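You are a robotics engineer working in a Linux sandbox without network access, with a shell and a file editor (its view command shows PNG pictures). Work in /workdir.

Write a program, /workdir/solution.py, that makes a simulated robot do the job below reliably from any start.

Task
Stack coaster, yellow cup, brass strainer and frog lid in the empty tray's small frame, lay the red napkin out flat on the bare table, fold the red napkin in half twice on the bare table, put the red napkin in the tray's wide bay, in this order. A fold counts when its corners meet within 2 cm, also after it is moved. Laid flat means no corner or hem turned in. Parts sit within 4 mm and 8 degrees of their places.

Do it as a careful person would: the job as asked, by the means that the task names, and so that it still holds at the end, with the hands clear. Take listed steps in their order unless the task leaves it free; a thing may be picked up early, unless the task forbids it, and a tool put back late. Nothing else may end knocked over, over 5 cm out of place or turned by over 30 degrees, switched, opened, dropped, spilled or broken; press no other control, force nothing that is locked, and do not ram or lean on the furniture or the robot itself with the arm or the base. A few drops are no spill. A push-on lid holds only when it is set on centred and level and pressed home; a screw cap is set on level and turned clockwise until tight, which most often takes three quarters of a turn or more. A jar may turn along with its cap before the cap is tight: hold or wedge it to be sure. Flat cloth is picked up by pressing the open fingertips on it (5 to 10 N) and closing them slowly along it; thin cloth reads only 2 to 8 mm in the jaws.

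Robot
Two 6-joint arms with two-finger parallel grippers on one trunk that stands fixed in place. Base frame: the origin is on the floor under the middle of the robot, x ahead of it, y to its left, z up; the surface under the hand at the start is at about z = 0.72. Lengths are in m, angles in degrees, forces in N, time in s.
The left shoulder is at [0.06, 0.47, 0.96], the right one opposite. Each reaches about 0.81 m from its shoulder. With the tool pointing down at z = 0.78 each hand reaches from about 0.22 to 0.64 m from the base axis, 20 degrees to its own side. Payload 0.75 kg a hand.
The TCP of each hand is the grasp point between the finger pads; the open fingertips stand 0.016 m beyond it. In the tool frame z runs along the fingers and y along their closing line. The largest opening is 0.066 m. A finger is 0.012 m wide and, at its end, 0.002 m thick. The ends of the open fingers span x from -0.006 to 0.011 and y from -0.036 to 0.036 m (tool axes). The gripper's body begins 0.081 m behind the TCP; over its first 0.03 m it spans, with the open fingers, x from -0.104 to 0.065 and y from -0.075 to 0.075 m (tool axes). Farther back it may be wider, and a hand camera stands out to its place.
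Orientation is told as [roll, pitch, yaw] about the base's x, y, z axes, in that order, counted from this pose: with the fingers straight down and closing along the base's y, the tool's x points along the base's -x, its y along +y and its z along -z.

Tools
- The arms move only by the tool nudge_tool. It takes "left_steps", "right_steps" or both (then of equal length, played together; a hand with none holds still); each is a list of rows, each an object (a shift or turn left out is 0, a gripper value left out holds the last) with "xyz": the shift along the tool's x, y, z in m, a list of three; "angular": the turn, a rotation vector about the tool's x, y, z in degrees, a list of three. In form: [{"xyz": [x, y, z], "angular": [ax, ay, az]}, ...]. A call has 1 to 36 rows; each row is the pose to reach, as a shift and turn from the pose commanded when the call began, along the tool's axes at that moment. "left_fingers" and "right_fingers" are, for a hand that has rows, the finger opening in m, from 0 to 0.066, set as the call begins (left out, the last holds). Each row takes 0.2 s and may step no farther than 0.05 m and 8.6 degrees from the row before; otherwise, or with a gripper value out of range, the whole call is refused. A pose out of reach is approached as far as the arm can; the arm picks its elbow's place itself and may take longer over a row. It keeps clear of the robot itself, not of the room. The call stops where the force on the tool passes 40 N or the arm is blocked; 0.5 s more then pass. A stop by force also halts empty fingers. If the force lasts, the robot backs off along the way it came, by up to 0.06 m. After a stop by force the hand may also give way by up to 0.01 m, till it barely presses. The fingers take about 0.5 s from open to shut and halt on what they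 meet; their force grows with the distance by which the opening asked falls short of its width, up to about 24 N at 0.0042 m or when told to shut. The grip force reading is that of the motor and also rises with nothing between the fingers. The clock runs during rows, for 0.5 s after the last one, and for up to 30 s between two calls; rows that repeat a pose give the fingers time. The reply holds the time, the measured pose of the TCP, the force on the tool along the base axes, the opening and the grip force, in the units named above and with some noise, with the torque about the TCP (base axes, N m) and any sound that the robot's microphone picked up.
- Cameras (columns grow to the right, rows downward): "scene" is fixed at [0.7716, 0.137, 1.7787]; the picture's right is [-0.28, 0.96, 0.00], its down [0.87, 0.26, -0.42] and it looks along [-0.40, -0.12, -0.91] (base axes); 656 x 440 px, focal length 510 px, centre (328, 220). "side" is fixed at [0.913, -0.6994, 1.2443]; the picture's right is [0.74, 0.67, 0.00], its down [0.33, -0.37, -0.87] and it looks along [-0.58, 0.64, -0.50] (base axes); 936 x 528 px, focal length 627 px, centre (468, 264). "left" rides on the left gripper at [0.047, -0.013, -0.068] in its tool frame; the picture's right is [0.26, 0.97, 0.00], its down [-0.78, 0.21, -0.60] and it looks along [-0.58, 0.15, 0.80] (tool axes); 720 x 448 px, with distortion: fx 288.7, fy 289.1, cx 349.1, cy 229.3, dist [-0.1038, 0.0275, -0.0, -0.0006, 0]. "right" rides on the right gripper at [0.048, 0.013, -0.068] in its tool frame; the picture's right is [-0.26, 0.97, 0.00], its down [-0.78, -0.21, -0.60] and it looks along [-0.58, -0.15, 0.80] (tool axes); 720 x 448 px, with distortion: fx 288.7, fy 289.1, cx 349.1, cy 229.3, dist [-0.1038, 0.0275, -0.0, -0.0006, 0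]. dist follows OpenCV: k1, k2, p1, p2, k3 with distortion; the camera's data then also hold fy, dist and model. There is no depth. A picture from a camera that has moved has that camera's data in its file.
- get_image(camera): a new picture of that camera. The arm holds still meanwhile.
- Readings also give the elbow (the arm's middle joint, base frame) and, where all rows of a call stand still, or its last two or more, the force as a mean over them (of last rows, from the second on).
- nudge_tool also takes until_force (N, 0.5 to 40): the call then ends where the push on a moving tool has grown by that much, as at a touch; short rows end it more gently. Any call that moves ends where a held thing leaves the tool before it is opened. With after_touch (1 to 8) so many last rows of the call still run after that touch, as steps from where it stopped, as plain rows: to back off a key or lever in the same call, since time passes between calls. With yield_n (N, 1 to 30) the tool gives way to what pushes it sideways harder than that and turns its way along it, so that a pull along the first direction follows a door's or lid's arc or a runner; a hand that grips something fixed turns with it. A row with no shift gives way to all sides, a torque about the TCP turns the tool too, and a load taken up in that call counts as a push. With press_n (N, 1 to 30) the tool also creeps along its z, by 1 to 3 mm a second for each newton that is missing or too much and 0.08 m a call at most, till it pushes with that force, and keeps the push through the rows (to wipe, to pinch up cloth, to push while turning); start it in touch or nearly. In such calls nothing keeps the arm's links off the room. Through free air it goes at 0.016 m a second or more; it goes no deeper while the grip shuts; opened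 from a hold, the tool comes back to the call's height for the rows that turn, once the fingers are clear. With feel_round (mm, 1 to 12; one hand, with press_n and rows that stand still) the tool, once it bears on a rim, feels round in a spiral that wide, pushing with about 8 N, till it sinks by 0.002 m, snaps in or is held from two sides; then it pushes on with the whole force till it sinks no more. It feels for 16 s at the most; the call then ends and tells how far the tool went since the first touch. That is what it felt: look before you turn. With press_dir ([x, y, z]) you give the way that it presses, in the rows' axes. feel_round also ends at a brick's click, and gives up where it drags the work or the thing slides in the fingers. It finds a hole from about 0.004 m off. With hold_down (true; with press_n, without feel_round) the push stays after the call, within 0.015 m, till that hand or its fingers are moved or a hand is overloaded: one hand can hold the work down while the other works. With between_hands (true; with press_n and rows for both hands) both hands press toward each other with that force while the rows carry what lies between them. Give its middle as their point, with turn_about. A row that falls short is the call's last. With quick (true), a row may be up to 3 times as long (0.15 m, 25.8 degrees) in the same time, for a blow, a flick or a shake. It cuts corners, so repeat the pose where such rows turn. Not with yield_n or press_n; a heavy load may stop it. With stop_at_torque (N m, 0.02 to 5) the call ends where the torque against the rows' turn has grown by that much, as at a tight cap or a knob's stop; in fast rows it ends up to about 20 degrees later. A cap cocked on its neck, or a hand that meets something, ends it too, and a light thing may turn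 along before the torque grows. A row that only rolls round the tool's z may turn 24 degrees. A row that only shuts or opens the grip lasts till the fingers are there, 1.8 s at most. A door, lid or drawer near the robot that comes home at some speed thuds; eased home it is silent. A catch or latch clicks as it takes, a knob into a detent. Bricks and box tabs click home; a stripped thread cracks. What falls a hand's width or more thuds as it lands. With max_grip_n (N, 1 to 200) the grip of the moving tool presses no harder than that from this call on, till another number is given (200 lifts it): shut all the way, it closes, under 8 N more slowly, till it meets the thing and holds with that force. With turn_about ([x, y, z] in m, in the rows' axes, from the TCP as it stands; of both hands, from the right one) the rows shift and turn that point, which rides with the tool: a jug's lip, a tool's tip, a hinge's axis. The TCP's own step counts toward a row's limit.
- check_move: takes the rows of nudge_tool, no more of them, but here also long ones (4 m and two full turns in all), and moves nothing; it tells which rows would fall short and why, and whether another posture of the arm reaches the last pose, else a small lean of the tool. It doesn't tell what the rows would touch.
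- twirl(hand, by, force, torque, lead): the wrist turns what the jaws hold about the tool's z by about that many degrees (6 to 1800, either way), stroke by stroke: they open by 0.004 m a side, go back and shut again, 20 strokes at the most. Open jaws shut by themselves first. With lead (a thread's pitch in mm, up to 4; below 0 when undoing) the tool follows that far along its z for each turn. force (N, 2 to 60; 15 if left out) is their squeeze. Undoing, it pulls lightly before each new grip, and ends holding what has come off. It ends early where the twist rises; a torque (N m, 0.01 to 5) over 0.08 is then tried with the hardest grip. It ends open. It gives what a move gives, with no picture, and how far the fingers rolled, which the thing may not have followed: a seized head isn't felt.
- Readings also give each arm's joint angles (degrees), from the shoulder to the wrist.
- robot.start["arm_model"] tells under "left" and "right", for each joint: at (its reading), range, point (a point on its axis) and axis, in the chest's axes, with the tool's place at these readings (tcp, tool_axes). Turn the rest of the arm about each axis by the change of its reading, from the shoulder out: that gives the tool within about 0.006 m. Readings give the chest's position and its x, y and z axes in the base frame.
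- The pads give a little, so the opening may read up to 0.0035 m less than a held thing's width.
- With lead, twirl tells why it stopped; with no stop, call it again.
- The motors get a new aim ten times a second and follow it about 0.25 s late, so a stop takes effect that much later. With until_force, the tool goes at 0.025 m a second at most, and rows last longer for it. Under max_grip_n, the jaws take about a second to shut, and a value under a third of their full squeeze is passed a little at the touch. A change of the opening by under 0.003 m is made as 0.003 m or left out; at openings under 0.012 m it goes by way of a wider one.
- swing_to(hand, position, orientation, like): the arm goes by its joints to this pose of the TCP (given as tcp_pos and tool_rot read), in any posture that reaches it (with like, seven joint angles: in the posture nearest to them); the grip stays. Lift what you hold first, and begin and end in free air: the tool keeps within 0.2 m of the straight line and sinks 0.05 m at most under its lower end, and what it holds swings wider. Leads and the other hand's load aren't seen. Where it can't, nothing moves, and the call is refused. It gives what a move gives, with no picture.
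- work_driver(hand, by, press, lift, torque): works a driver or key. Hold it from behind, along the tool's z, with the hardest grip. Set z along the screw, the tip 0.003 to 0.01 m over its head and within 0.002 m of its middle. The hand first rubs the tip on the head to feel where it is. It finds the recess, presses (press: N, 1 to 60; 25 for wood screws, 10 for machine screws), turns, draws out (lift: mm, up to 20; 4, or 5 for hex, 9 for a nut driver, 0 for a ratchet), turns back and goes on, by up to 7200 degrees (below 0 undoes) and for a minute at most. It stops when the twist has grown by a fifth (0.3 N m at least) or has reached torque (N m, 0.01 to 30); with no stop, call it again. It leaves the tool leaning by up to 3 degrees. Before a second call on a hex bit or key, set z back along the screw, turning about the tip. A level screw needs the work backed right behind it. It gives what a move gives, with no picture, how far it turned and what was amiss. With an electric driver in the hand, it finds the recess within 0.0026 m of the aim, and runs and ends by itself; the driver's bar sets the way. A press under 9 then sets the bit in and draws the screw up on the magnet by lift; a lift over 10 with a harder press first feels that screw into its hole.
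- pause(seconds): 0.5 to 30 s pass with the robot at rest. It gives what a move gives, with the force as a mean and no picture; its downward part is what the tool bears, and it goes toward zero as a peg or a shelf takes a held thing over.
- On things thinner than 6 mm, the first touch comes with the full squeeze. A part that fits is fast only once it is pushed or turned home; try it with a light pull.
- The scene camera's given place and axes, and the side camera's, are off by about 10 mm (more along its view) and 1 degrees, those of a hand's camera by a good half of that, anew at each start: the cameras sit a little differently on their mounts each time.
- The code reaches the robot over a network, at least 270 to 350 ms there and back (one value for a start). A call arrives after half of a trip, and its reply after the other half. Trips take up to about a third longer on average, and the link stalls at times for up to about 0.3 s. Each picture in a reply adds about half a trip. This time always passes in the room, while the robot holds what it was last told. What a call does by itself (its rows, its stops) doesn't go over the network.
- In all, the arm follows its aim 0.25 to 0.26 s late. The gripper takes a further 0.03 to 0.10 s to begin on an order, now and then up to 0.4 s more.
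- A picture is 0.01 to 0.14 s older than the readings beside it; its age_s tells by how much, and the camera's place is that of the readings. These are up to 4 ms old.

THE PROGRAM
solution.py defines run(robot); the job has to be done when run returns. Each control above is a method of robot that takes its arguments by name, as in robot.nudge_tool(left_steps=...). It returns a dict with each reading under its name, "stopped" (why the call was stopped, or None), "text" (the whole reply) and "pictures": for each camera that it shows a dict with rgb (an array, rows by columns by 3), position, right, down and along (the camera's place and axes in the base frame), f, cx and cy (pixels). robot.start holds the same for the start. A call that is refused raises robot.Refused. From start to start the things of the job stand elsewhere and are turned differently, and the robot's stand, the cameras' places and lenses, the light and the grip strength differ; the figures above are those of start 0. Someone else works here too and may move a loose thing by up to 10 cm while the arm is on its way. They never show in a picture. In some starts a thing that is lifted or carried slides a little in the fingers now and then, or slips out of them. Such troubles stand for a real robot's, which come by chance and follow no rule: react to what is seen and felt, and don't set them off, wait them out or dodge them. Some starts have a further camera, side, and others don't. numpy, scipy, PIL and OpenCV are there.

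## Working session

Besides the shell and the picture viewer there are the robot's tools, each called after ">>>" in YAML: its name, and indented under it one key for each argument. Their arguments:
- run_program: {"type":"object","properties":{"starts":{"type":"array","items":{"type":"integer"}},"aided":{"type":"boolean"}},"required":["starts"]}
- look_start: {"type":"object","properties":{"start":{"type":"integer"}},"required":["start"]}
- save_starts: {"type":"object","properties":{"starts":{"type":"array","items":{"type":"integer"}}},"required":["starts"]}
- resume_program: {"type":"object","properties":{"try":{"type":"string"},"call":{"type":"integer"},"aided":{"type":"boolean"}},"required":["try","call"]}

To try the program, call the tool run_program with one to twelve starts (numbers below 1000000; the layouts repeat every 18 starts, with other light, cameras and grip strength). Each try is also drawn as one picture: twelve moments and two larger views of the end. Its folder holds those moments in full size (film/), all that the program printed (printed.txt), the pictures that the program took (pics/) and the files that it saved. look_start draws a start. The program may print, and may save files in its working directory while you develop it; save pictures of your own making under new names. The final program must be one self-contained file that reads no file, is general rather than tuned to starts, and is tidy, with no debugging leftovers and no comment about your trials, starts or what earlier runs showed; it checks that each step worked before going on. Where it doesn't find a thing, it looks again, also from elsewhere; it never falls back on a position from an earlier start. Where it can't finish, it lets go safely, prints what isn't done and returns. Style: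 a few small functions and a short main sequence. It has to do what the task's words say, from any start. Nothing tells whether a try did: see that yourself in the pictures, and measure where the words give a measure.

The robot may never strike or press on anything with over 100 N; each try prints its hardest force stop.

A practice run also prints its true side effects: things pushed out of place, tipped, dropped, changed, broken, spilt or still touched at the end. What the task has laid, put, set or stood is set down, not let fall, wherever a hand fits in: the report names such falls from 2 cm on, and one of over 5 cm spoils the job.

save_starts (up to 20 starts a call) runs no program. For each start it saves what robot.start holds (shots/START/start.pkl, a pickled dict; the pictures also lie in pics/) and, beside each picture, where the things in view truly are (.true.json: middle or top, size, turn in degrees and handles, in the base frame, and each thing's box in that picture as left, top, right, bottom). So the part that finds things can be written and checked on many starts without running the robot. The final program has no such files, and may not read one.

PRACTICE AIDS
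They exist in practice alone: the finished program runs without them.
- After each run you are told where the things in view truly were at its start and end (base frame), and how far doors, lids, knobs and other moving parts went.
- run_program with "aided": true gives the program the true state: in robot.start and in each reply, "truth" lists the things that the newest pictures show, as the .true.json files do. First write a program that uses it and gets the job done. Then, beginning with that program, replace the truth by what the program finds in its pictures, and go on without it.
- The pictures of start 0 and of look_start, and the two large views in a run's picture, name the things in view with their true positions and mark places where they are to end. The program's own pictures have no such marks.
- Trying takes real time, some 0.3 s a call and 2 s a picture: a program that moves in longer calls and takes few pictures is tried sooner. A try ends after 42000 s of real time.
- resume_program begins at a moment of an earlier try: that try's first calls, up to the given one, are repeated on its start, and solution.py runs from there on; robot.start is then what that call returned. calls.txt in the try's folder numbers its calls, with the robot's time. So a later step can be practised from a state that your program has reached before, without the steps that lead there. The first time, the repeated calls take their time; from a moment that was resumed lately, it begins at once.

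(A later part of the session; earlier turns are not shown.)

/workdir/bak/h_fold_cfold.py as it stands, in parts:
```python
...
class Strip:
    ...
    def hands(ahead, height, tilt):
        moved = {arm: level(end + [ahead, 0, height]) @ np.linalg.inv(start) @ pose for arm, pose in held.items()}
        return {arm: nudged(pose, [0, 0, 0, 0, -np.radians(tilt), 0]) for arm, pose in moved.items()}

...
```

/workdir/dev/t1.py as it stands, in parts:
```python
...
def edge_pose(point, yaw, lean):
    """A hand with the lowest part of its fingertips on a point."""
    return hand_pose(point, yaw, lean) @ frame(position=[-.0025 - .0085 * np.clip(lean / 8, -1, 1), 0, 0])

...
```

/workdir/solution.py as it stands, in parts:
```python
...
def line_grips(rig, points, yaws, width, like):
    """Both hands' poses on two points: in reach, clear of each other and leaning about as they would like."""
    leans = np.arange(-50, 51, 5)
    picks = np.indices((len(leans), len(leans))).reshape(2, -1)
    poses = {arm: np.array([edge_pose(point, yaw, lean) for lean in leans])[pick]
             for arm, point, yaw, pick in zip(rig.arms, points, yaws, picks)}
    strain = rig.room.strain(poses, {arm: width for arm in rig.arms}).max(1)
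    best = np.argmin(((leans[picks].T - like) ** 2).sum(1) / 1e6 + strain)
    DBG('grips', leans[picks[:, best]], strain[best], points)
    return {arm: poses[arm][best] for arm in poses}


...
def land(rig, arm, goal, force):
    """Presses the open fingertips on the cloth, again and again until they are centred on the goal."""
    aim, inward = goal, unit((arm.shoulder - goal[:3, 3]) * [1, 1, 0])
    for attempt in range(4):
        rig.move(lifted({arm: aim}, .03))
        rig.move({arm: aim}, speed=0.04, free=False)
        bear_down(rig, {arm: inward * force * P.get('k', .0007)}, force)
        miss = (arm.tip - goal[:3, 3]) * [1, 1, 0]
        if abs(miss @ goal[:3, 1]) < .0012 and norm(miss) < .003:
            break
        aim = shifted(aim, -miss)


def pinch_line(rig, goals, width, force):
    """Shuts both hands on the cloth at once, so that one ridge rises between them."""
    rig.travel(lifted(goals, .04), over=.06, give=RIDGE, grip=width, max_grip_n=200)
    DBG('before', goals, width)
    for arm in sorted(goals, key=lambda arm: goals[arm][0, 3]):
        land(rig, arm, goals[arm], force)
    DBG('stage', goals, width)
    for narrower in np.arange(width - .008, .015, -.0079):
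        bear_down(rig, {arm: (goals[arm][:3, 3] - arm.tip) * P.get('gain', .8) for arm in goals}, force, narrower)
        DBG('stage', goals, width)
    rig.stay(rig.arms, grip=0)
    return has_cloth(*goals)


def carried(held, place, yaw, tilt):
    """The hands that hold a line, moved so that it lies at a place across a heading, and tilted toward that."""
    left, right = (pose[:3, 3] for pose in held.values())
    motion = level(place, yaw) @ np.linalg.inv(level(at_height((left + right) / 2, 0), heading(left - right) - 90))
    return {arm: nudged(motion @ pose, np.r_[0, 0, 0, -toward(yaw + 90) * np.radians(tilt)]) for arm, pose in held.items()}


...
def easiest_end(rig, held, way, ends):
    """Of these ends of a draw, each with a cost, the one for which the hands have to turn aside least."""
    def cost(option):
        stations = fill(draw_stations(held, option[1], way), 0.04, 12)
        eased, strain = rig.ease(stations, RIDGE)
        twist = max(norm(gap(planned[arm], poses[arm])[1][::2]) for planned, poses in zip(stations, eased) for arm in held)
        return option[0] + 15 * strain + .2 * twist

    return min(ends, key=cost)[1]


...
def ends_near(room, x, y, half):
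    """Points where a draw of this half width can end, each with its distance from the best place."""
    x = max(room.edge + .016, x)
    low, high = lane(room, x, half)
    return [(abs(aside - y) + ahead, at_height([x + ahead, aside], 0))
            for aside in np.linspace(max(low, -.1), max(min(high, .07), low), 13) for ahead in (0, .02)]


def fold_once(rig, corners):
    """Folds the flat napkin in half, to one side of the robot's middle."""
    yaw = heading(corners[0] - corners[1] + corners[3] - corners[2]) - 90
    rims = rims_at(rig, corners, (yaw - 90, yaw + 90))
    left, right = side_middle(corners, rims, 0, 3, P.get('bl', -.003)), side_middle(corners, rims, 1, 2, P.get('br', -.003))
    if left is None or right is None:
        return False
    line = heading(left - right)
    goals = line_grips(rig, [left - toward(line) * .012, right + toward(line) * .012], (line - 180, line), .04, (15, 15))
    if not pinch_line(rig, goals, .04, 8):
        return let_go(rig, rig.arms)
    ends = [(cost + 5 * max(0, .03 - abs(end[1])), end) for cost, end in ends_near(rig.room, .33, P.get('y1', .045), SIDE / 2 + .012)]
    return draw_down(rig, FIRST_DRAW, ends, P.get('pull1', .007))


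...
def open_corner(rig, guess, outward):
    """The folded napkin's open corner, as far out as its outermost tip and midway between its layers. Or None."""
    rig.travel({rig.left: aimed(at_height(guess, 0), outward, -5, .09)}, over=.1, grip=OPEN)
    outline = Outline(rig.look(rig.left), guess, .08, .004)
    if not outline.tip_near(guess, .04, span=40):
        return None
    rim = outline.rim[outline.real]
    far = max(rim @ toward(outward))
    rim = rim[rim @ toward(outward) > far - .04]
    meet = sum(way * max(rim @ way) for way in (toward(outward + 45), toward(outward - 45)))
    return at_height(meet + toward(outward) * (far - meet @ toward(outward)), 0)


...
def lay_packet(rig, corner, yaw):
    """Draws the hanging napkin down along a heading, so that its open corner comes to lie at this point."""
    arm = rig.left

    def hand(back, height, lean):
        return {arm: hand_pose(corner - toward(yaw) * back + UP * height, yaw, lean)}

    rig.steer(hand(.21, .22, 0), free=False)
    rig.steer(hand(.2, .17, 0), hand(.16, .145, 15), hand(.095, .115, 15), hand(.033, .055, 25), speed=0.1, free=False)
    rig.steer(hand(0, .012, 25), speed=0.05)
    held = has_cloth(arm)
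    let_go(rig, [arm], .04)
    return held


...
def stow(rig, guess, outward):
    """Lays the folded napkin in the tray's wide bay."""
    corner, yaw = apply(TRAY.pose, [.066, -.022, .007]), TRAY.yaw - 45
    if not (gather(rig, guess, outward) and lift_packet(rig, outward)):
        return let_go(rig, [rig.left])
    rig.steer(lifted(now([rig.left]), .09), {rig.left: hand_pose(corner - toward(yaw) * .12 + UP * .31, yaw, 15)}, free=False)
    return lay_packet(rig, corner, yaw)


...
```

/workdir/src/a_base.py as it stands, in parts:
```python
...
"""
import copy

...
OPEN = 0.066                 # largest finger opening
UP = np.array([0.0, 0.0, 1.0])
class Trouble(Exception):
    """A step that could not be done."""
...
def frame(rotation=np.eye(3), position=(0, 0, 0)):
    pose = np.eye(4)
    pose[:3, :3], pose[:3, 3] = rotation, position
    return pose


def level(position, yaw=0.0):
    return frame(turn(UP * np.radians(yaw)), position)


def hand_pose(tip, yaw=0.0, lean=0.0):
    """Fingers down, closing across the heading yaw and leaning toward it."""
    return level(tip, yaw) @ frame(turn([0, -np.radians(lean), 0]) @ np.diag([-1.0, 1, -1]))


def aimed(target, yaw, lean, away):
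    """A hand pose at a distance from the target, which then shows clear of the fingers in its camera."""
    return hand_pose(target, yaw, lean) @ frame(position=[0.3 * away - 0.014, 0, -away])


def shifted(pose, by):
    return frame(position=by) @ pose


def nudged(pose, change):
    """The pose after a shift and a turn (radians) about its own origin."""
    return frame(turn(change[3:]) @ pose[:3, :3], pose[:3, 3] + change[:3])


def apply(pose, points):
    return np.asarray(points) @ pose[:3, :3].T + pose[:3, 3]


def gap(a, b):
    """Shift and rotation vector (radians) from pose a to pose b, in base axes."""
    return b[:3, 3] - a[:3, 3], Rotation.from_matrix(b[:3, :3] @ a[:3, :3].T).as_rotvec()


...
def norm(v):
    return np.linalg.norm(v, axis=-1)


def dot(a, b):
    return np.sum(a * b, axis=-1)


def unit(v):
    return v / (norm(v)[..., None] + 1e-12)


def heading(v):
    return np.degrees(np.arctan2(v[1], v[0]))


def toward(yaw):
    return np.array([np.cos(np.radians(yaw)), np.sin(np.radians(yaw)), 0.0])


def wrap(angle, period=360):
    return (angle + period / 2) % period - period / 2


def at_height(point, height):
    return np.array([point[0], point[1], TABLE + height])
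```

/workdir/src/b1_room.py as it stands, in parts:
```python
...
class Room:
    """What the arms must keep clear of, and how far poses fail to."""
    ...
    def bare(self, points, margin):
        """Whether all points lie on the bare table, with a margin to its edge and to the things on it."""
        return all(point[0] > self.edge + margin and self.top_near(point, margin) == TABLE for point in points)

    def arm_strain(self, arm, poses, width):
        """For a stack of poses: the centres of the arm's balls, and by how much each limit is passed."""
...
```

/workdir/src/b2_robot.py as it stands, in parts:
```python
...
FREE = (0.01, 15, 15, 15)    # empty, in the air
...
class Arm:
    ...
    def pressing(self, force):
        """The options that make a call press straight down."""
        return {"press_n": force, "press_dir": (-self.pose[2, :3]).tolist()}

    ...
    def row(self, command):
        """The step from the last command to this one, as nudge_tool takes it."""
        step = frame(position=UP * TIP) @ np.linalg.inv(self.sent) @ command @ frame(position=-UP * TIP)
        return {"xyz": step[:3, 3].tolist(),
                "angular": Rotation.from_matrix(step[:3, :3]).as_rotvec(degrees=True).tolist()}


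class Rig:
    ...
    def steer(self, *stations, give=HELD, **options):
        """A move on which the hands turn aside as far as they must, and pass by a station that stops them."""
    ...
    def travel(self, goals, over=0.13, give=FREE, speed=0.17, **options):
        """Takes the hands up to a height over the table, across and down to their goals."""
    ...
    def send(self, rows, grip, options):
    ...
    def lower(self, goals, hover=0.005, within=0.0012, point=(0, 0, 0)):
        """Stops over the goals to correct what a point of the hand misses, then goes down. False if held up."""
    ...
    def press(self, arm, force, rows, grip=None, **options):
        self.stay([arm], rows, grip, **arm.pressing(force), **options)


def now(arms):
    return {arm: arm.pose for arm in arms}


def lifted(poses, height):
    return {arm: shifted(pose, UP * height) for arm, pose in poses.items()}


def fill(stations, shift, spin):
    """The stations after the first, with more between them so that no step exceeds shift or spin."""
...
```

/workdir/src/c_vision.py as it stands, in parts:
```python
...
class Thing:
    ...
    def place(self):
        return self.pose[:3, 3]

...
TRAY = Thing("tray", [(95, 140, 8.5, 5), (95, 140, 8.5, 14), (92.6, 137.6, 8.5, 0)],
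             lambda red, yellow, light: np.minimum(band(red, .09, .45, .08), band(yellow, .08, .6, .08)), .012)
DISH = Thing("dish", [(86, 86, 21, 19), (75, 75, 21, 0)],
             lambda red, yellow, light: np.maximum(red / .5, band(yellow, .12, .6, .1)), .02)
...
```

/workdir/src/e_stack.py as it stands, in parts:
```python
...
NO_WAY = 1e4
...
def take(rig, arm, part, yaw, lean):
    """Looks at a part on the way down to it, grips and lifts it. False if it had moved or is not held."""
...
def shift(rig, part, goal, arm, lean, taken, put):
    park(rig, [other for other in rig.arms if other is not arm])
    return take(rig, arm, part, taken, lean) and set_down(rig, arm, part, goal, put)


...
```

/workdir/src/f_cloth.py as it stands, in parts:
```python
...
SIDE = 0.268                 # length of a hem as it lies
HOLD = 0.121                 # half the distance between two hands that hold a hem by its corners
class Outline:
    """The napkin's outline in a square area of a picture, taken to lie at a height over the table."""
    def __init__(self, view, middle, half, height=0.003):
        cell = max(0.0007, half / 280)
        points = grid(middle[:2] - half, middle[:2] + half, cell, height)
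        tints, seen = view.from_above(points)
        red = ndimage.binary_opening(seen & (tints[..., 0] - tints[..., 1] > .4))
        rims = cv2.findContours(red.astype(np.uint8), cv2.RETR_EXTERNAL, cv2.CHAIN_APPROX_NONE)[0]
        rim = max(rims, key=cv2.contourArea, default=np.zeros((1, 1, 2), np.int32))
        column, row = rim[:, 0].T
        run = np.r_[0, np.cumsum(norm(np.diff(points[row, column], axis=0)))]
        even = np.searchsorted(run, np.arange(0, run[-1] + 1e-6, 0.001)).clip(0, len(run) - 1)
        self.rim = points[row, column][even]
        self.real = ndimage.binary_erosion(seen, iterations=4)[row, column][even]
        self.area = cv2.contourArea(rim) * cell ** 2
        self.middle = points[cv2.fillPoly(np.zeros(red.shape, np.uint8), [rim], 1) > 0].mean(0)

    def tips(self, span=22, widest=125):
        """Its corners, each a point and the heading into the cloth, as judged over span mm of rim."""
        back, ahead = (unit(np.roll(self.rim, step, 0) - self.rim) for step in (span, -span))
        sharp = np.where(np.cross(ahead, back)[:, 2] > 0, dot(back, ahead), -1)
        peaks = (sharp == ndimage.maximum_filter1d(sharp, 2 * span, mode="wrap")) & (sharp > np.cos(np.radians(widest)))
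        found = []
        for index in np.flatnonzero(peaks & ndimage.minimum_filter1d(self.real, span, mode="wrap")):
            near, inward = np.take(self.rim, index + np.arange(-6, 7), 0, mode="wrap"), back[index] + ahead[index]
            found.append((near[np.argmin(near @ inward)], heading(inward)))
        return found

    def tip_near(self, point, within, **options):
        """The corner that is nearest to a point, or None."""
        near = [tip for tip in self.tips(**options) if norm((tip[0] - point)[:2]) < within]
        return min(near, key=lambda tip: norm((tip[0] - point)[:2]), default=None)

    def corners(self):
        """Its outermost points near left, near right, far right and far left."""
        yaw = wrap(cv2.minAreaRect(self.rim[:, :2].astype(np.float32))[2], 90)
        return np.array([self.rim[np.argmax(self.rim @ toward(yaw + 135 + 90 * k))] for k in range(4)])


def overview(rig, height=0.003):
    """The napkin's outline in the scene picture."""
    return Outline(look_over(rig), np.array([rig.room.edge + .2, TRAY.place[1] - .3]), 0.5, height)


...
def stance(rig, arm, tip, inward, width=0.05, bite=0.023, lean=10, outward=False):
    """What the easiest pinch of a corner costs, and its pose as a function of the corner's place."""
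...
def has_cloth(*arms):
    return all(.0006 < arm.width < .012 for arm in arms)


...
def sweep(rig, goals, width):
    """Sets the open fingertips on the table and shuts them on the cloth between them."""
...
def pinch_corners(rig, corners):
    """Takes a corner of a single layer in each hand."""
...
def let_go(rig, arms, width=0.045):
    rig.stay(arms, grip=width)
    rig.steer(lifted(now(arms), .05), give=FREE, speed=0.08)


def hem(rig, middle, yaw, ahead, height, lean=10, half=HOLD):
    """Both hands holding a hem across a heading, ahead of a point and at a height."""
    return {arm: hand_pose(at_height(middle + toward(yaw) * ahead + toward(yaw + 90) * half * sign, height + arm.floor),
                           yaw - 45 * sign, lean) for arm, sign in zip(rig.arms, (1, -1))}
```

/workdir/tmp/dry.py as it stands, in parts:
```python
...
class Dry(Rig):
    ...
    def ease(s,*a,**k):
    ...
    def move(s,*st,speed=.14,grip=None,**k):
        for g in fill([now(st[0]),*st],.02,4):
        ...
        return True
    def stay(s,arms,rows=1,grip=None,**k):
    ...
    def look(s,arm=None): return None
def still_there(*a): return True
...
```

View /workdir/tmp/v.png

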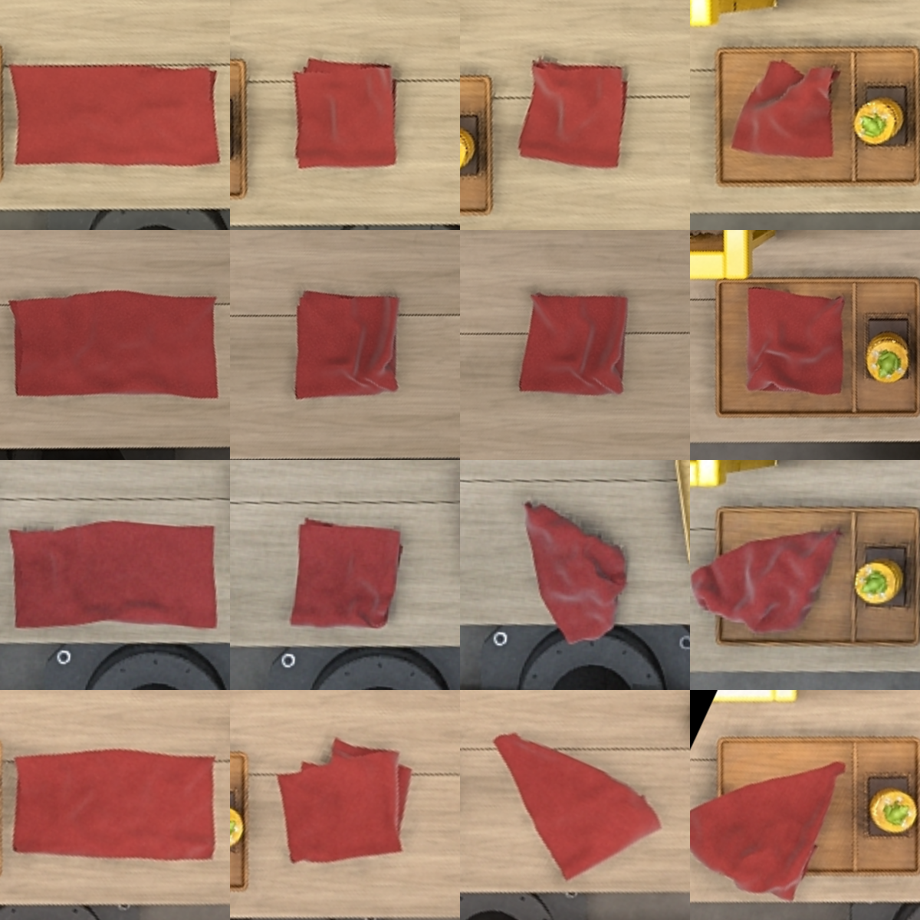

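```bash
cd /workdir && cp -r src bak/src_166 && python3 - <<'E'
import re
p='src/f_cloth.py'; s=open(p).read()
s=s.replace('''        self.middle = points[cv2.fillPoly(np.zeros(red.shape, np.uint8), [rim], 1) > 0].mean(0)
''','''        inside = cv2.fillPoly(np.zeros(red.shape, np.uint8), [rim], 1)
        self.middle = points[inside > 0].mean(0)
        self.inner = points[::4, ::4][ndimage.distance_transform_edt(inside)[::4, ::4] * cell > .026]
''')
s=s.replace('''        sharp = np.where(np.cross(ahead, back)[:, 2] > 0, dot(back, ahead), -1)
''','''        sharp = np.where(np.cross(ahead, back)[:, 2] > 0, dot(back, ahead), -1) + 1e-9 * np.arange(len(back))
''')
s=s.replace('''"""Its corners, each a point and the heading into the cloth, as judged over span mm of rim."""''','''"""Its corners anticlockwise, each a point and the heading into the cloth, as judged over span mm of rim."""''')
s=s.replace('''    def corners(self):
''','''    def farthest(self, corner, way):
        """The point of the rim near a corner that lies farthest along a way; None if that is out of sight."""
        near = norm((self.rim - corner)[:, :2]) < .045
        index = np.argmax(self.rim @ way + near)
        return self.rim[index] if near[index] and self.real[index] else None

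    def fills(self, length, width, slack):
        """Whether it is about a rectangle of this size."""
        size = sorted(cv2.minAreaRect(self.rim[:, :2].astype(np.float32))[1])
        return np.allclose(size, [width, length], atol=slack) and self.area > (.92 - 6 * slack) * size[0] * size[1]

    def corners(self):
''')
open(p,'w').write(s)
E
cat > src/g_lay.py <<'E'


# ---------------------------------------------------------------- laying the napkin out
# Corners that trail over the table come to lie flat. So the hands lay the napkin down toward the robot
# by its near corners; where those are not to be had, they first lay it down the other way round.

# Stations of a held hem on its way down: distance from the end, height, and lean of the hands.
LAY = [(.34, .245, 55), (.205, .21, 35), (.125, .16, 20), (.055, .08, 10), (.012, .025, 10)]


def lane(room, x, half):
    """The lowest and highest y along which a thing of this half width can be drawn over bare table toward x."""
    free = [y for y in np.arange(DISH.place[1], TRAY.place[1], .005)
            if room.bare([at_height([x + ahead, y], 0) for ahead in np.arange(0, SIDE, .02)], 0.005)]
    if len(free) * .005 < SIDE:
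        raise Trouble("there is no room on the table for the napkin")
    half = min(half, (free[-1] - free[0]) / 2)
    return free[0] + half, free[-1] - half


def lay_site(room):
    """Where the middle of the flat napkin's near hem is to lie."""
    x = max(room.edge + .03, .29)
    return at_height([x, np.clip(0, *lane(room, x, SIDE / 2 + .05))], 0)


def cheapest(rig, arm, options, width):
    """Of these poses, each with a cost, the best one that the arm can take. Or None."""
    over = rig.room.arm_strain(arm, np.array([pose for _, pose in options]), width)[1].max(1)
    best = np.argmin([cost for cost, _ in options] + 1e4 * np.maximum(over + .008, 0))
    return options[best][1] if over[best] < .003 else None


def pinch_wad(rig, arm, goal):
    """Presses the open fingertips on the cloth below them and shuts them."""
    rig.lower({arm: goal}, hover=.035, within=.002)
    rig.press(arm, 6, 3)
    rig.press(arm, 6, 1, grip=0)
    return arm.width > .0006


def draw_out(rig, outline, site):
    """Draws the napkin low out of the dish and away from the robot, so that two corners trail flat behind."""
    arm, yaw = rig.right, DISH.yaw + 90
    wad = at_height(outline.middle + toward(yaw - 10) * .043, .008)
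    goal = cheapest(rig, arm, [(abs(turn_) + lean, hand_pose(wad, yaw + turn_, lean))
                               for turn_ in range(-70, 71, 10) for lean in range(0, 41, 5)], .06)
    if goal is None:
        raise Trouble("cannot reach the napkin in the dish")
    rig.travel({arm: shifted(goal, UP * .07)}, grip=.06, max_grip_n=12)
    if still_there(DISH, rig.look(arm)) and pinch_wad(rig, arm, goal):
        far = min(site[0] + .17, .52)
        reach = arm.shoulder[1] + np.sqrt(.69 ** 2 - (far - arm.shoulder[0]) ** 2)
        y = min(TRAY.place[1] - .225, reach, max(DISH.place[1] + .31, site[0] - .31))
        start, bend, end = arm.tip, at_height([site[0] + .075, y], .065), at_height([far, y], .05)
        turned_by = heading(arm.pose[:3, 1]) - 90 - yaw
        way = [(at_height(start, .07), yaw), (at_height(.6 * start + .4 * bend, .08), 95), (bend - [0, .04, 0], 88),
               (bend + [.025, -.01, 0], 70), (end, 50), (at_height(end, .015), 50)]
        rig.steer(*[{arm: hand_pose(tip, heading_ + turned_by, 10)} for tip, heading_ in way], speed=0.1, free=False)
    let_go(rig, [arm])


def far_grips(rig, outline):
    """Pinches near the napkin's two far corners, or one pinch where both hands do not fit or reach."""
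    goals = {}
    for arm, side in zip(rig.arms, (1, -1)):
        goal = cheapest(rig, arm, [(lean / 2 - 1000 * point @ toward(55 * side),
                                    hand_pose(at_height(point, .003), heading(point - arm.shoulder) * .8, lean))
                                   for point in [outline.middle, *outline.inner] for lean in (0, 15, 30)], .04)
        if goal is not None and rig.ease([{**goals, arm: goal}], (0, 0, 0, 0), .04)[1] < .003:
            goals[arm] = goal
    if not goals:
        raise Trouble("cannot reach the napkin")
    return goals


def shake_out(rig, outline, site):
    """Lifts the napkin by the top layer of its far side, and lays it down away from the robot."""
    goals = far_grips(rig, outline)
    rig.travel(lifted(goals, .06), grip=.04, max_grip_n=200)
    held = [arm for arm, goal in goals.items() if pinch_wad(rig, arm, goal)]
    if len(held) == len(goals):
        half = norm(held[0].tip - held[-1].tip) / 2
        way = [{arm: hand_pose(site + [SIDE - back, half * side, height], -30 * side, 10)
                for arm, side in zip(rig.arms, (1, -1)) if arm in held} for back, height, _ in [(.34, .32, 0), *LAY]]
        rig.steer(lifted(now(held), .05), speed=0.08)
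        rig.steer(lifted(now(held), .2), way[0], give=(0.003, 15, 20, 15), free=False)
        rig.steer(*way[1:], give=(0.003, 15, 20, 15), speed=0.1, free=False)
    let_go(rig, list(goals))


def near_hem(rig, outline):
    """Two neighbouring corners on the near or right side that the left and the right hand can take. Or None."""
    tips = outline.tips(widest=112)
    pairs = [(left, right) for left, right in zip(tips, tips[1:] + tips[:1])
             if -140 < heading(right[0] - left[0]) < -10 and .12 < norm(right[0] - left[0]) < .3
             and rig.room.bare([left[0], right[0]], .012)
             and all(stance(rig, arm, *tip)[0] < NO_WAY for arm, tip in zip(rig.arms, (left, right)))]
    return max(pairs, key=lambda pair: pair[1][0] @ toward(-98), default=None)


def take_in_turn(rig, first, other):
    """Pinches a corner with the right hand, pulls a hem straight by it, and pinches the hem's other end."""
    left, right = rig.arms
    if not pinch_corners(rig, {right: first}):
        return False
    way = heading(right.tip - other[0]) - P.get('swing', 0)
    goal = at_height(other[0] + toward(way) * max(norm(right.tip - other[0]), .235), P.get('lift', .05))
    rig.steer(lifted(now([right]), .035), {right: hand_pose(goal, way + 135, 10)}, speed=0.08)
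    other = Outline(rig.look(), other[0], .16).tip_near(other[0], .1)
    return bool(other) and pinch_corners(rig, {left: (other[0], heading(right.tip - other[0]) + 45)}) and has_cloth(right)


def spread(rig, site):
    """Lifts the napkin by the two held corners and lays it down from its far hem to the site."""
    far = min(LAY[0][0], .67 - site[0])
    rig.steer(lifted(now(rig.arms), .04), speed=0.08)
    rig.steer(hem(rig, site, .08, .15, 10), hem(rig, site, .2, .31, 35), hem(rig, site, far + .005, .30, 55),
              give=(0.003, 15, 20, 15), free=False)
    rig.steer(*[hem(rig, site, min(ahead, far), height, lean) for ahead, height, lean in LAY],
              give=(0.002, 15, 20, 15), speed=0.1, free=False)
    rig.steer(hem(rig, site, .002, .006, 10), speed=0.06, free=False)


def trails_flat(rig, site):
    """Whether the napkin lies stretched out beyond the hands, with both far corners sharp."""
    outline = Outline(rig.look(), site + [SIDE / 2, 0, 0], .22)
    far = [outline.tip_near(site + [.25, side * SIDE / 2, 0], .05, span=16, widest=115) for side in (1, -1)]
    return all(far) and norm(far[0][0] - far[1][0]) > .25 and all(
        norm(tip - arm.tip) > .236 for (tip, _), arm in zip(far, rig.arms))


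def lies_flat(outline, site):
    """Whether the napkin lies flat at the site, with each of its corners sharp."""
    corners = outline.corners()
    sides, diagonals = (norm(corners - np.roll(corners, step, 0)) for step in (1, 2))
    return (all(outline.tip_near(corner, .008, span=16, widest=115) for corner in corners) and outline.area > .064
            and sides.min() > .24 and diagonals.min() > .355 and norm(corners[:2].mean(0) - site) < .05)


def lay_out(rig):
    """Lays the napkin out flat on the bare table."""
    tries = 0
    for attempt in range(10):
        outline, site = overview(rig), lay_site(rig.room)
        if lies_flat(outline, site):
            return
        pair = tries < 2 and near_hem(rig, outline)
        if norm((outline.middle - DISH.place)[:2]) < .06:
            draw_out(rig, overview(rig, .02), site)
        elif pair:
            for _ in range(3 * take_in_turn(rig, *pair[::-1])):
                spread(rig, site)
                if not has_cloth(*rig.arms) or trails_flat(rig, site):
                    break
            let_go(rig, rig.arms)
        else:
            shake_out(rig, outline, site)
        tries = tries + 1 if pair else 0
    raise Trouble("the napkin does not lie flat")
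E
python3 - <<'E'
p='/workdir/src/f_cloth.py'; s=open(p).read()
i=s.index('def hem(')
s=s[:i]+'''def hem(rig, site, ahead, height, lean):
    """Both hands holding a hem by its corners, ahead of a point and at a height."""
    return {arm: hand_pose(site + [ahead, HOLD * side, height + arm.floor], -45 * side, lean)
            for arm, side in zip(rig.arms, (1, -1))}
'''
open(p,'w').write(s)
E
cat > src/h_fold.py <<'E'


# ---------------------------------------------------------------- folding the napkin
# For each fold the hands pinch both ends of the middle line and lift the napkin by it. Then they draw it
# toward the robot and down, so that the two hanging halves come to lie on each other.
P = {}

RIDGE = (0.001, 20, 6, 3)    # how readily hands yield that hold such a line
# Stations of the two draws: distance from the end, height, and tilt of the hands.
FIRST_DRAW = [(.21, .15, 10), (.21, .125, 10), (.16, .095, 10), (.11, .08, 15), (.055, .055, 25), (0, .02, 35)]
SECOND_DRAW = [(.24, .145, 25), (.24, .135, 25), (.16, .112, 25), (.1, .088, 25), (.05, .057, 25), (0, .02, 25)]

# Where a hand pinches: between which corners, how far toward the second one and how far in from the rim;
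# the lean that it likes; and by how much the cloth that it draws in from the two sides may differ.
Pinch = namedtuple("Pinch", "corners bias inset lean slack")


def radial(arm, point, line):
    """The heading along a line that points away from the arm's shoulder."""
    outward = heading(point - arm.shoulder)
    return outward + wrap(line - outward, 180)


def side_axes(corners, pinch):
    """The directions along the side that is to be pinched, and out of the cloth there."""
    first, second = corners[list(pinch.corners)]
    along = unit(second - first)
    return along, np.cross(along, UP) * np.sign(np.cross(along, UP) @ (first - corners.mean(0)))


def side_ends(outlines, corners, pinch):
    """Both ends of the side that is to be pinched, each in the outline for its corner; None where hidden."""
    along, out = side_axes(corners, pinch)
    return [outlines[k].farthest(corners[k], way * along + .3 * out) for k, way in zip(pinch.corners, (-1, 1))]


def corner_outlines(rig, corners, line):
    """The napkin's outline at each corner, as the hand on that side sees it from above."""
    outlines = {}
    for pair in ((0, 1), (3, 2)):
        rig.travel({arm: aimed(at_height(corners[k], 0), radial(arm, corners.mean(0), line), 0, .09)
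                    for arm, k in zip(rig.arms, pair)}, over=.07, grip=.06)
        for arm, k in zip(rig.arms, pair):
            outlines[k] = Outline(rig.look(arm), .6 * corners[k] + .4 * corners.mean(0), .14)
    return outlines


def side_middle(outlines, corners, pinch):
    """The point that is to be pinched, or None if the rim is not where it was."""
    (along, out), ends = side_axes(corners, pinch), side_ends(outlines, corners, pinch)
    if any(end is None for end in ends):
        return None
    middle = np.mean(ends, 0) + along * pinch.bias
    rim = np.vstack([outlines[k].rim[outlines[k].real] for k in pinch.corners]) - middle
    rim = rim[(np.abs(rim @ along) < .03) & (np.abs(rim @ out) < .035)]
    DBG('ends', *pinch.corners, ends, middle, along, out, rim)
    return at_height(middle + out * (np.median(rim @ out) - pinch.inset), .002) if len(rim) > 30 else None


def edge_pose(point, yaw, lean):
    """A hand with the lowest part of its fingertips on a point."""
    return hand_pose(point, yaw, lean) @ frame(position=[-.0025 - .0085 * np.clip(lean / 8, -1, 1), 0, 0])


def line_grips(rig, points, pinches, width):
    """Both hands' poses on two points: in reach, clear of each other and leaning about as they would like."""
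    leans, line = np.arange(-50, 51, 5), heading(points[0] - points[1])
    picks = np.indices((len(leans), len(leans))).reshape(2, -1)
    poses = {arm: np.array([edge_pose(point, radial(arm, np.mean(points, 0), line), lean) for lean in leans])[pick]
             for arm, point, pick in zip(rig.arms, points, picks)}
    strain = rig.room.strain(poses, {arm: width for arm in rig.arms}).max(1)
    best = np.argmin(((leans[picks].T - [pinch.lean for pinch in pinches]) ** 2).sum(1) / 1e6 + strain)
    DBG('grips', leans[picks[:, best]], strain[best], points)
    return {arm: poses[arm][best] for arm in poses} if strain[best] < Room.MARGIN else None


def bear_down(rig, shifts, force, grip=None):
    """Presses the hands on the table while their fingertips swing along it, about the point where the arm gives."""
    swings = {arm: np.r_[shift[:2], 0, np.cross(shift, UP) / .28] for arm, shift in shifts.items()}
    down = -unit(sum(arm.pose[2, :3] for arm in shifts))
    rig.send({arm: [arm.row(nudged(arm.sent, swing * share)) for share in (.5, 1, 1)] for arm, swing in swings.items()},
             grip, {"press_n": force, "press_dir": down.tolist()})


def land(rig, arm, goal, force):
    """Presses the open fingertips on the cloth, again and again until they are centred on the goal."""
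    aim, inward = goal, unit((arm.shoulder - goal[:3, 3]) * [1, 1, 0])
    for attempt in range(4):
        for height in (.05, .03)[not attempt:]:
            rig.move(lifted({arm: aim}, height))
        rig.move({arm: aim}, speed=0.04, free=False)
        bear_down(rig, {arm: inward * force * P.get('k', .0007)}, force)
        miss = (arm.tip - goal[:3, 3]) * [1, 1, 0]
        DBG('land', arm, goal)
        if abs(miss @ goal[:3, 1]) < .0015 and norm(miss) < .004:
            break
        aim = shifted(aim, -miss)


def iron(rig, arm, goal):
    """Presses the cloth flat between the places where the fingers are to pinch it."""
    for width in (.026, .004):
        rig.move(lifted({arm: goal}, .025), grip=width)
        rig.move({arm: goal}, speed=0.04, free=False)
        rig.press(arm, 10, 3)
        rig.move(lifted({arm: goal}, .04))


def pinch_line(rig, goals, width, force, ironed):
    """Shuts both hands on the cloth at once, so that one ridge rises between them."""
    rig.travel(lifted(goals, .04), over=.06, give=RIDGE, grip=width, max_grip_n=200)
    for arm in ironed:
        iron(rig, arm, goals[arm])
        rig.move(lifted({arm: goals[arm]}, .04), grip=width)
    DBG('before', goals, width)
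    for arm in sorted(goals, key=lambda arm: goals[arm][0, 3]):
        land(rig, arm, goals[arm], force)
    DBG('stage', goals, width)
    for narrower in np.arange(width - .008, .015, -.0079):
        bear_down(rig, {arm: (goals[arm][:3, 3] - arm.tip) * P.get('gain', .8) for arm in goals}, force, narrower)
        DBG('stage', goals, width)
    rig.stay(rig.arms, grip=0)


def uneven(rig, before, goals, pinches, width):
    """The hands that hold no cloth, or have not drawn it in alike from both sides."""
    corners, view, arms = before.corners(), rig.look(), []
    after = [Outline(view, corner, .07) for corner in corners]
    for arm, pinch in zip(rig.arms, pinches):
        along, drift = side_axes(corners, pinch)[0], arm.tip - goals[arm][:3, 3]
        ends = zip(side_ends([before] * 4, corners, pinch), side_ends(after, corners, pinch), (1, -1))
        drawn = [way * (now_ - then - drift) @ along for then, now_, way in ends if then is not None and now_ is not None]
        DBG('drawn', arm, drawn)
        if not has_cloth(arm) or not drawn or np.ptp(drawn) > pinch.slack or np.ptp([*drawn, width / 2 - .005]) > pinch.slack + .002:
            arms.append(arm)
    return arms


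def pinch_middle(rig, pinches, width, force, ironed=()):
    """Pinches the napkin's middle line; lets go and begins again while the pinch is uneven."""
    for attempt in range(4):
        outline = overview(rig)
        corners = outline.corners()
        outlines = corner_outlines(rig, corners, heading(side_axes(corners, pinches[0])[1]))
        points = [side_middle(outlines, corners, pinch) for pinch in pinches]
        goals = all(point is not None for point in points) and line_grips(rig, points, pinches, width + .008)
        if goals:
            pinch_line(rig, goals, width, force, ironed)
            ironed = uneven(rig, outline, goals, pinches, width)
            if not ironed or (attempt == 3 and has_cloth(*rig.arms)):
                return True
            bear_down(rig, {arm: 0 * UP for arm in rig.arms}, force, width)
            let_go(rig, rig.arms, width)
    return False


def carried(held, place, yaw, tilt):
    """The hands that hold a line, moved so that it lies at a place across a heading, and tilted toward that."""
    left, right = (pose[:3, 3] for pose in held.values())
    motion = level(place, yaw) @ np.linalg.inv(level(at_height((left + right) / 2, 0), heading(left - right) - 90))
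    return {arm: nudged(motion @ pose, np.r_[0, 0, 0, -toward(yaw + 90) * np.radians(tilt)]) for arm, pose in held.items()}


def draw_stations(held, end, way):
    return [carried(held, end + [ahead, 0, height], 0, tilt) for ahead, height, tilt in way]


def easiest_end(rig, held, way, ends):
    """Of these ends of a draw, each with a cost, the one for which the hands have to turn aside least."""
    def cost(option):
        stations = fill(draw_stations(held, option[1], way), 0.04, 12)
        eased, strain = rig.ease(stations, RIDGE)
        twist = max(norm(gap(planned[arm], poses[arm])[1][::2]) for planned, poses in zip(stations, eased) for arm in held)
        return option[0] + 15 * strain + .2 * twist

    return min(ends, key=cost)[1]


def draw_down(rig, way, ends, pull=0.0):
    """Lifts the pinched line, pulls it taut, draws the napkin down toward the robot and lets go."""
    line = rig.left.tip - rig.right.tip
    held = {arm: shifted(arm.pose, unit(line) * pull * side) for arm, side in zip(rig.arms, (1, -1))}
    (ahead, height, tilt), yaw, end = way[0], wrap(heading(line) - 90), easiest_end(rig, held, way, ends)
    first, last = at_height(rig.right.tip + line / 2, height), end + [ahead, 0, height]
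    rig.steer(lifted(held, .03), give=RIDGE, speed=0.08)
    rig.steer(lifted(held, height - .005), give=RIDGE, speed=0.08)
    rig.steer(*[carried(held, first + (last - first) * share ** 2, yaw * (1 - share), tilt * share)
                for share in (.25, .5, .75, 1)], give=RIDGE, speed=0.1)
    DBG('over', end)
    rig.steer(*draw_stations(held, end, way[1:]), give=RIDGE, speed=0.06)
    DBG('down', end)
    rig.stay(rig.arms, grip=.025)
    rig.steer({arm: shifted(arm.pose, [-.012, 0, .03]) for arm in rig.arms}, speed=0.05)
    rig.steer(lifted(now(rig.arms), .05), give=FREE)


def ends_near(room, x, y, half):
    """Points where a draw of this half width can end, each with its distance from the best place."""
    x = max(room.edge + .016, x)
    low, high = lane(room, x, half)
    return [(abs(aside - y) + ahead, at_height([x + ahead, aside], 0))
            for aside in np.linspace(max(low, -.1), max(min(high, .07), low), 13) for ahead in (0, .02)]


def fold_once(rig):
    """Folds the flat napkin in half, to one side of the robot's middle."""
    if not pinch_middle(rig, [Pinch(corners, P.get('b1', -.002), .012, 15, .009) for corners in ((0, 3), (1, 2))], .04, 8):
        return False
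    ends = ends_near(rig.room, .33, P.get('y1', .045), SIDE / 2 + .012)
    draw_down(rig, FIRST_DRAW, [(cost + 5 * max(0, .03 - abs(end[1])), end) for cost, end in ends], .007)
    return overview(rig).fills(.283, .143, .018)


def fold_again(rig, side):
    """Folds the strip in half. The hand on this side takes the far hems, well inside so that both come along."""
    pinches = [Pinch((2, 3), 0, .035, -15, .016), Pinch((1, 0), 0, .008, 20, .007)][::side]
    if not pinch_middle(rig, pinches, .056, 10, [rig.arms[side > 0]] * P.get('iron', 1)):
        return False
    draw_down(rig, SECOND_DRAW, ends_near(rig.room, .32, .05 * side, SIDE / 4 + .02))
    return overview(rig).fills(.15, .145, .025)


# ---------------------------------------------------------------- squaring and stowing the napkin

def open_corner(rig, arm, guess, outward):
    """The folded napkin's open corner, as far out as its outermost tip and midway between its layers. Or None."""
    rig.travel({arm: aimed(at_height(guess, 0), outward, -5, .09)}, over=.1, grip=OPEN)
    outline = Outline(rig.look(arm), guess, .08, .004)
    if not outline.tip_near(guess, .04, span=40):
        return None
    rim = outline.rim[outline.real]
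    far = max(rim @ toward(outward))
    rim = rim[rim @ toward(outward) > far - .04]
    meet = sum(way * max(rim @ way) for way in (toward(outward + 45), toward(outward - 45)))
    return at_height(meet + toward(outward) * (far - meet @ toward(outward)), 0)


def lift_packet(rig, arm, side):
    """Gathers the four corners at the far end of this side, which brings them into line, and lifts the napkin."""
    for attempt in range(3):
        corners = overview(rig).corners()
        guess = corners[3 if side > 0 else 2]
        outward = heading(guess - corners.mean(0))
        corner = open_corner(rig, arm, guess, outward)
        cost, pose = (NO_WAY, None) if corner is None else stance(rig, arm, corner, outward + 180, OPEN, P.get('bite', .028), 0, True)
        if cost < NO_WAY and sweep(rig, {arm: pose(corner)}, OPEN):
            rig.steer(*[{arm: shifted(arm.pose, UP * rise - toward(outward) * back)}
                        for rise, back in ((.04, 0), (.13, .03), (.22, .07))], free=False)
            return has_cloth(arm)
        let_go(rig, [arm], OPEN)
    return False


def lay_packet(rig, arm, corner, yaw):
    """Draws the hanging napkin down along a heading, so that its open corner comes to lie at this point."""
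    def hand(back, height, lean):
        return {arm: hand_pose(corner - toward(yaw) * back + UP * height, yaw, lean)}

    rig.steer(hand(.21, .22, 0), free=False)
    rig.steer(hand(.2, .17, 0), hand(.16, .145, 15), hand(.095, .115, 15), hand(.033, .055, 25), speed=0.1, free=False)
    rig.steer(hand(0, .012, 25), speed=0.05)
    let_go(rig, [arm], .04)
    return overview(rig).fills(.143, .137, .02)


def square_up(rig, side):
    """Brings the folded napkin's corners together, and lays it down with them at its far left."""
    arm, x = rig.arms[side < 0], lay_site(rig.room)[0]
    corner = at_height([x + .16, min(lane(rig.room, x, .05)[1], .09 + .07 * side)], 0)
    return lift_packet(rig, arm, side) and lay_packet(rig, arm, corner, 45)


def fold_napkin(rig):
    """Lays the napkin out and folds it twice; begins anew if a fold does not come out."""
    for attempt in range(P.get('tries', 3)):
        lay_out(rig)
        if fold_once(rig):
            side = 1 if overview(rig).middle[1] > 0 else -1
            if fold_again(rig, side) and square_up(rig, side):
                return
        let_go(rig, rig.arms)
    raise Trouble("the corners do not meet")


def stow(rig):
    """Lays the folded napkin in the tray's wide bay."""
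    if not lift_packet(rig, rig.left, 1):
        raise Trouble("cannot pick up the folded napkin")
    corner, yaw = apply(TRAY.pose, [.066, -.022, .007]), TRAY.yaw - 45
    rig.steer(lifted(now([rig.left]), .09), {rig.left: hand_pose(corner - toward(yaw) * .12 + UP * .31, yaw, 15)}, free=False)
    if not lay_packet(rig, rig.left, corner, yaw):
        raise Trouble("the napkin has come unfolded")


def DBG(*a):
    pass
E
sed -i 's/^import copy$/import copy\nfrom collections import namedtuple/' src/a_base.py; cat tmp/dry.py
```

```text
import sys,os; sys.path.insert(0,'tmp')
from lib import *
class Dry(Rig):
    def __init__(s,n):
        Rig.__init__(s,Fake(startof(n))); T=truth(n); s.reset()
        for k,th in NAMES.items():
            th.put(level([*T[k]['centre'][:2],TABLE],wrap(T[k]['yaw']+90,90 if th is DISH else 180)))
        mark(s.room,TRAY,DISH); s.room.edge=TRAY.place[0]-.128; s.room.put('crate',at_height(TRAY.place+[.344,.231,0],.155),[.203,.203,.158])
    def reset(s): s.j4=s.j6=s.miss=s.worst=0; s.j5=99
    def stat(s):
        r=f"{s.j4:.0f}/{s.j5:.0f}/{s.j6:.0f}"+(f" MISS{s.miss*1000:.0f}" if s.miss>.002 else '')+(f" S{s.worst*1000:.0f}" if s.worst>.003 else ''); s.reset(); return r
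    def ease(s,*a,**k):
        e,w=Rig.ease(s,*a,**k); s.worst=max(s.worst,w)
        if w>.003 and not k.get('alone') and os.environ.get('V'):
            for i,g in enumerate(e):
                G={**now(s.arms),**g}; P={x:p[None] for x,p in G.items()}; W={x:x.width for x in G}; t=s.room.strain(P,W)[0]
                if t.max()>.003:
                    nb=len(Room.RADII); names=['span','near','bend','roll','wedge']+['table']*(nb-6)+[f'{b}{j}' for b in s.room.boxes for j in range(nb)]
                    names=[x.side[0]+':'+n for x in G for n in names]+[f'arms{j}' for j in range(nb)]
                    print('   ',i,len(e),[(names[j],round(t[j]*1000)) for j in np.argsort(-t)[:3]],[(p[:3,3].round(3).tolist(),round(heading(p[:3,1])-90),round(np.degrees(np.arccos(-p[2,2]))),round(heading(p[:3,2]))) for p in G.values()])
        return e,w
    def move(s,*st,speed=.14,grip=None,**k):
        for g in fill([now(st[0]),*st],.02,4):
            for a,p in g.items():
                a.joints,m=a.solve(p,a.joints); d=np.degrees(a.joints); s.miss=max(s.miss,m); s.j4=max(s.j4,abs(d[3])); s.j5=min(s.j5,d[4]); s.j6=max(s.j6,abs(d[5]))
                if grip is not None: a.width=max(grip,.003)
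        return True
    def stay(s,arms,rows=1,grip=None,**k):
        for a in arms:
            if grip is not None: a.width=.053 if k.get('max_grip_n')==22 else max(grip,.003)
    def look(s,arm=None): return None
def still_there(*a): return True
def in_hand(*a): pass
if __name__=='__main__':
  import lib; lib.still_there=still_there; lib.in_hand=in_hand
  for n in map(int,sys.argv[1:] or range(18)):
    r=Dry(n); o=[]
    try:
        park(r); tour(r); o.append('tour '+r.stat()); mark(r.room,*PARTS)
        for p in PARTS:
            del r.room.boxes[p.name]; c,*plan=plan_grip(r,p,p.pose,seat(p))
            if c>=NO_WAY: o.append(p.name[:3]+' NOWAY'); p.put(seat(p))
            else: shift(r,p,seat(p),*plan); o.append(f"{p.name[:3]} {plan[0].side[0]}{plan[1]},{plan[2]:.0f},{plan[3]:.0f} "+r.stat())
            mark(r.room,p)
        park(r); r.reset()
        class O: middle=DISH.place
        lib.overview=lambda *a:O; draw_out(r,lay_site(r.room)); o.append('draw '+r.stat()+str(r.right.tip[:2].round(2)))
    except Trouble as e: o.append(str(e)+r.stat())
    print(n,' | '.join(o))
```

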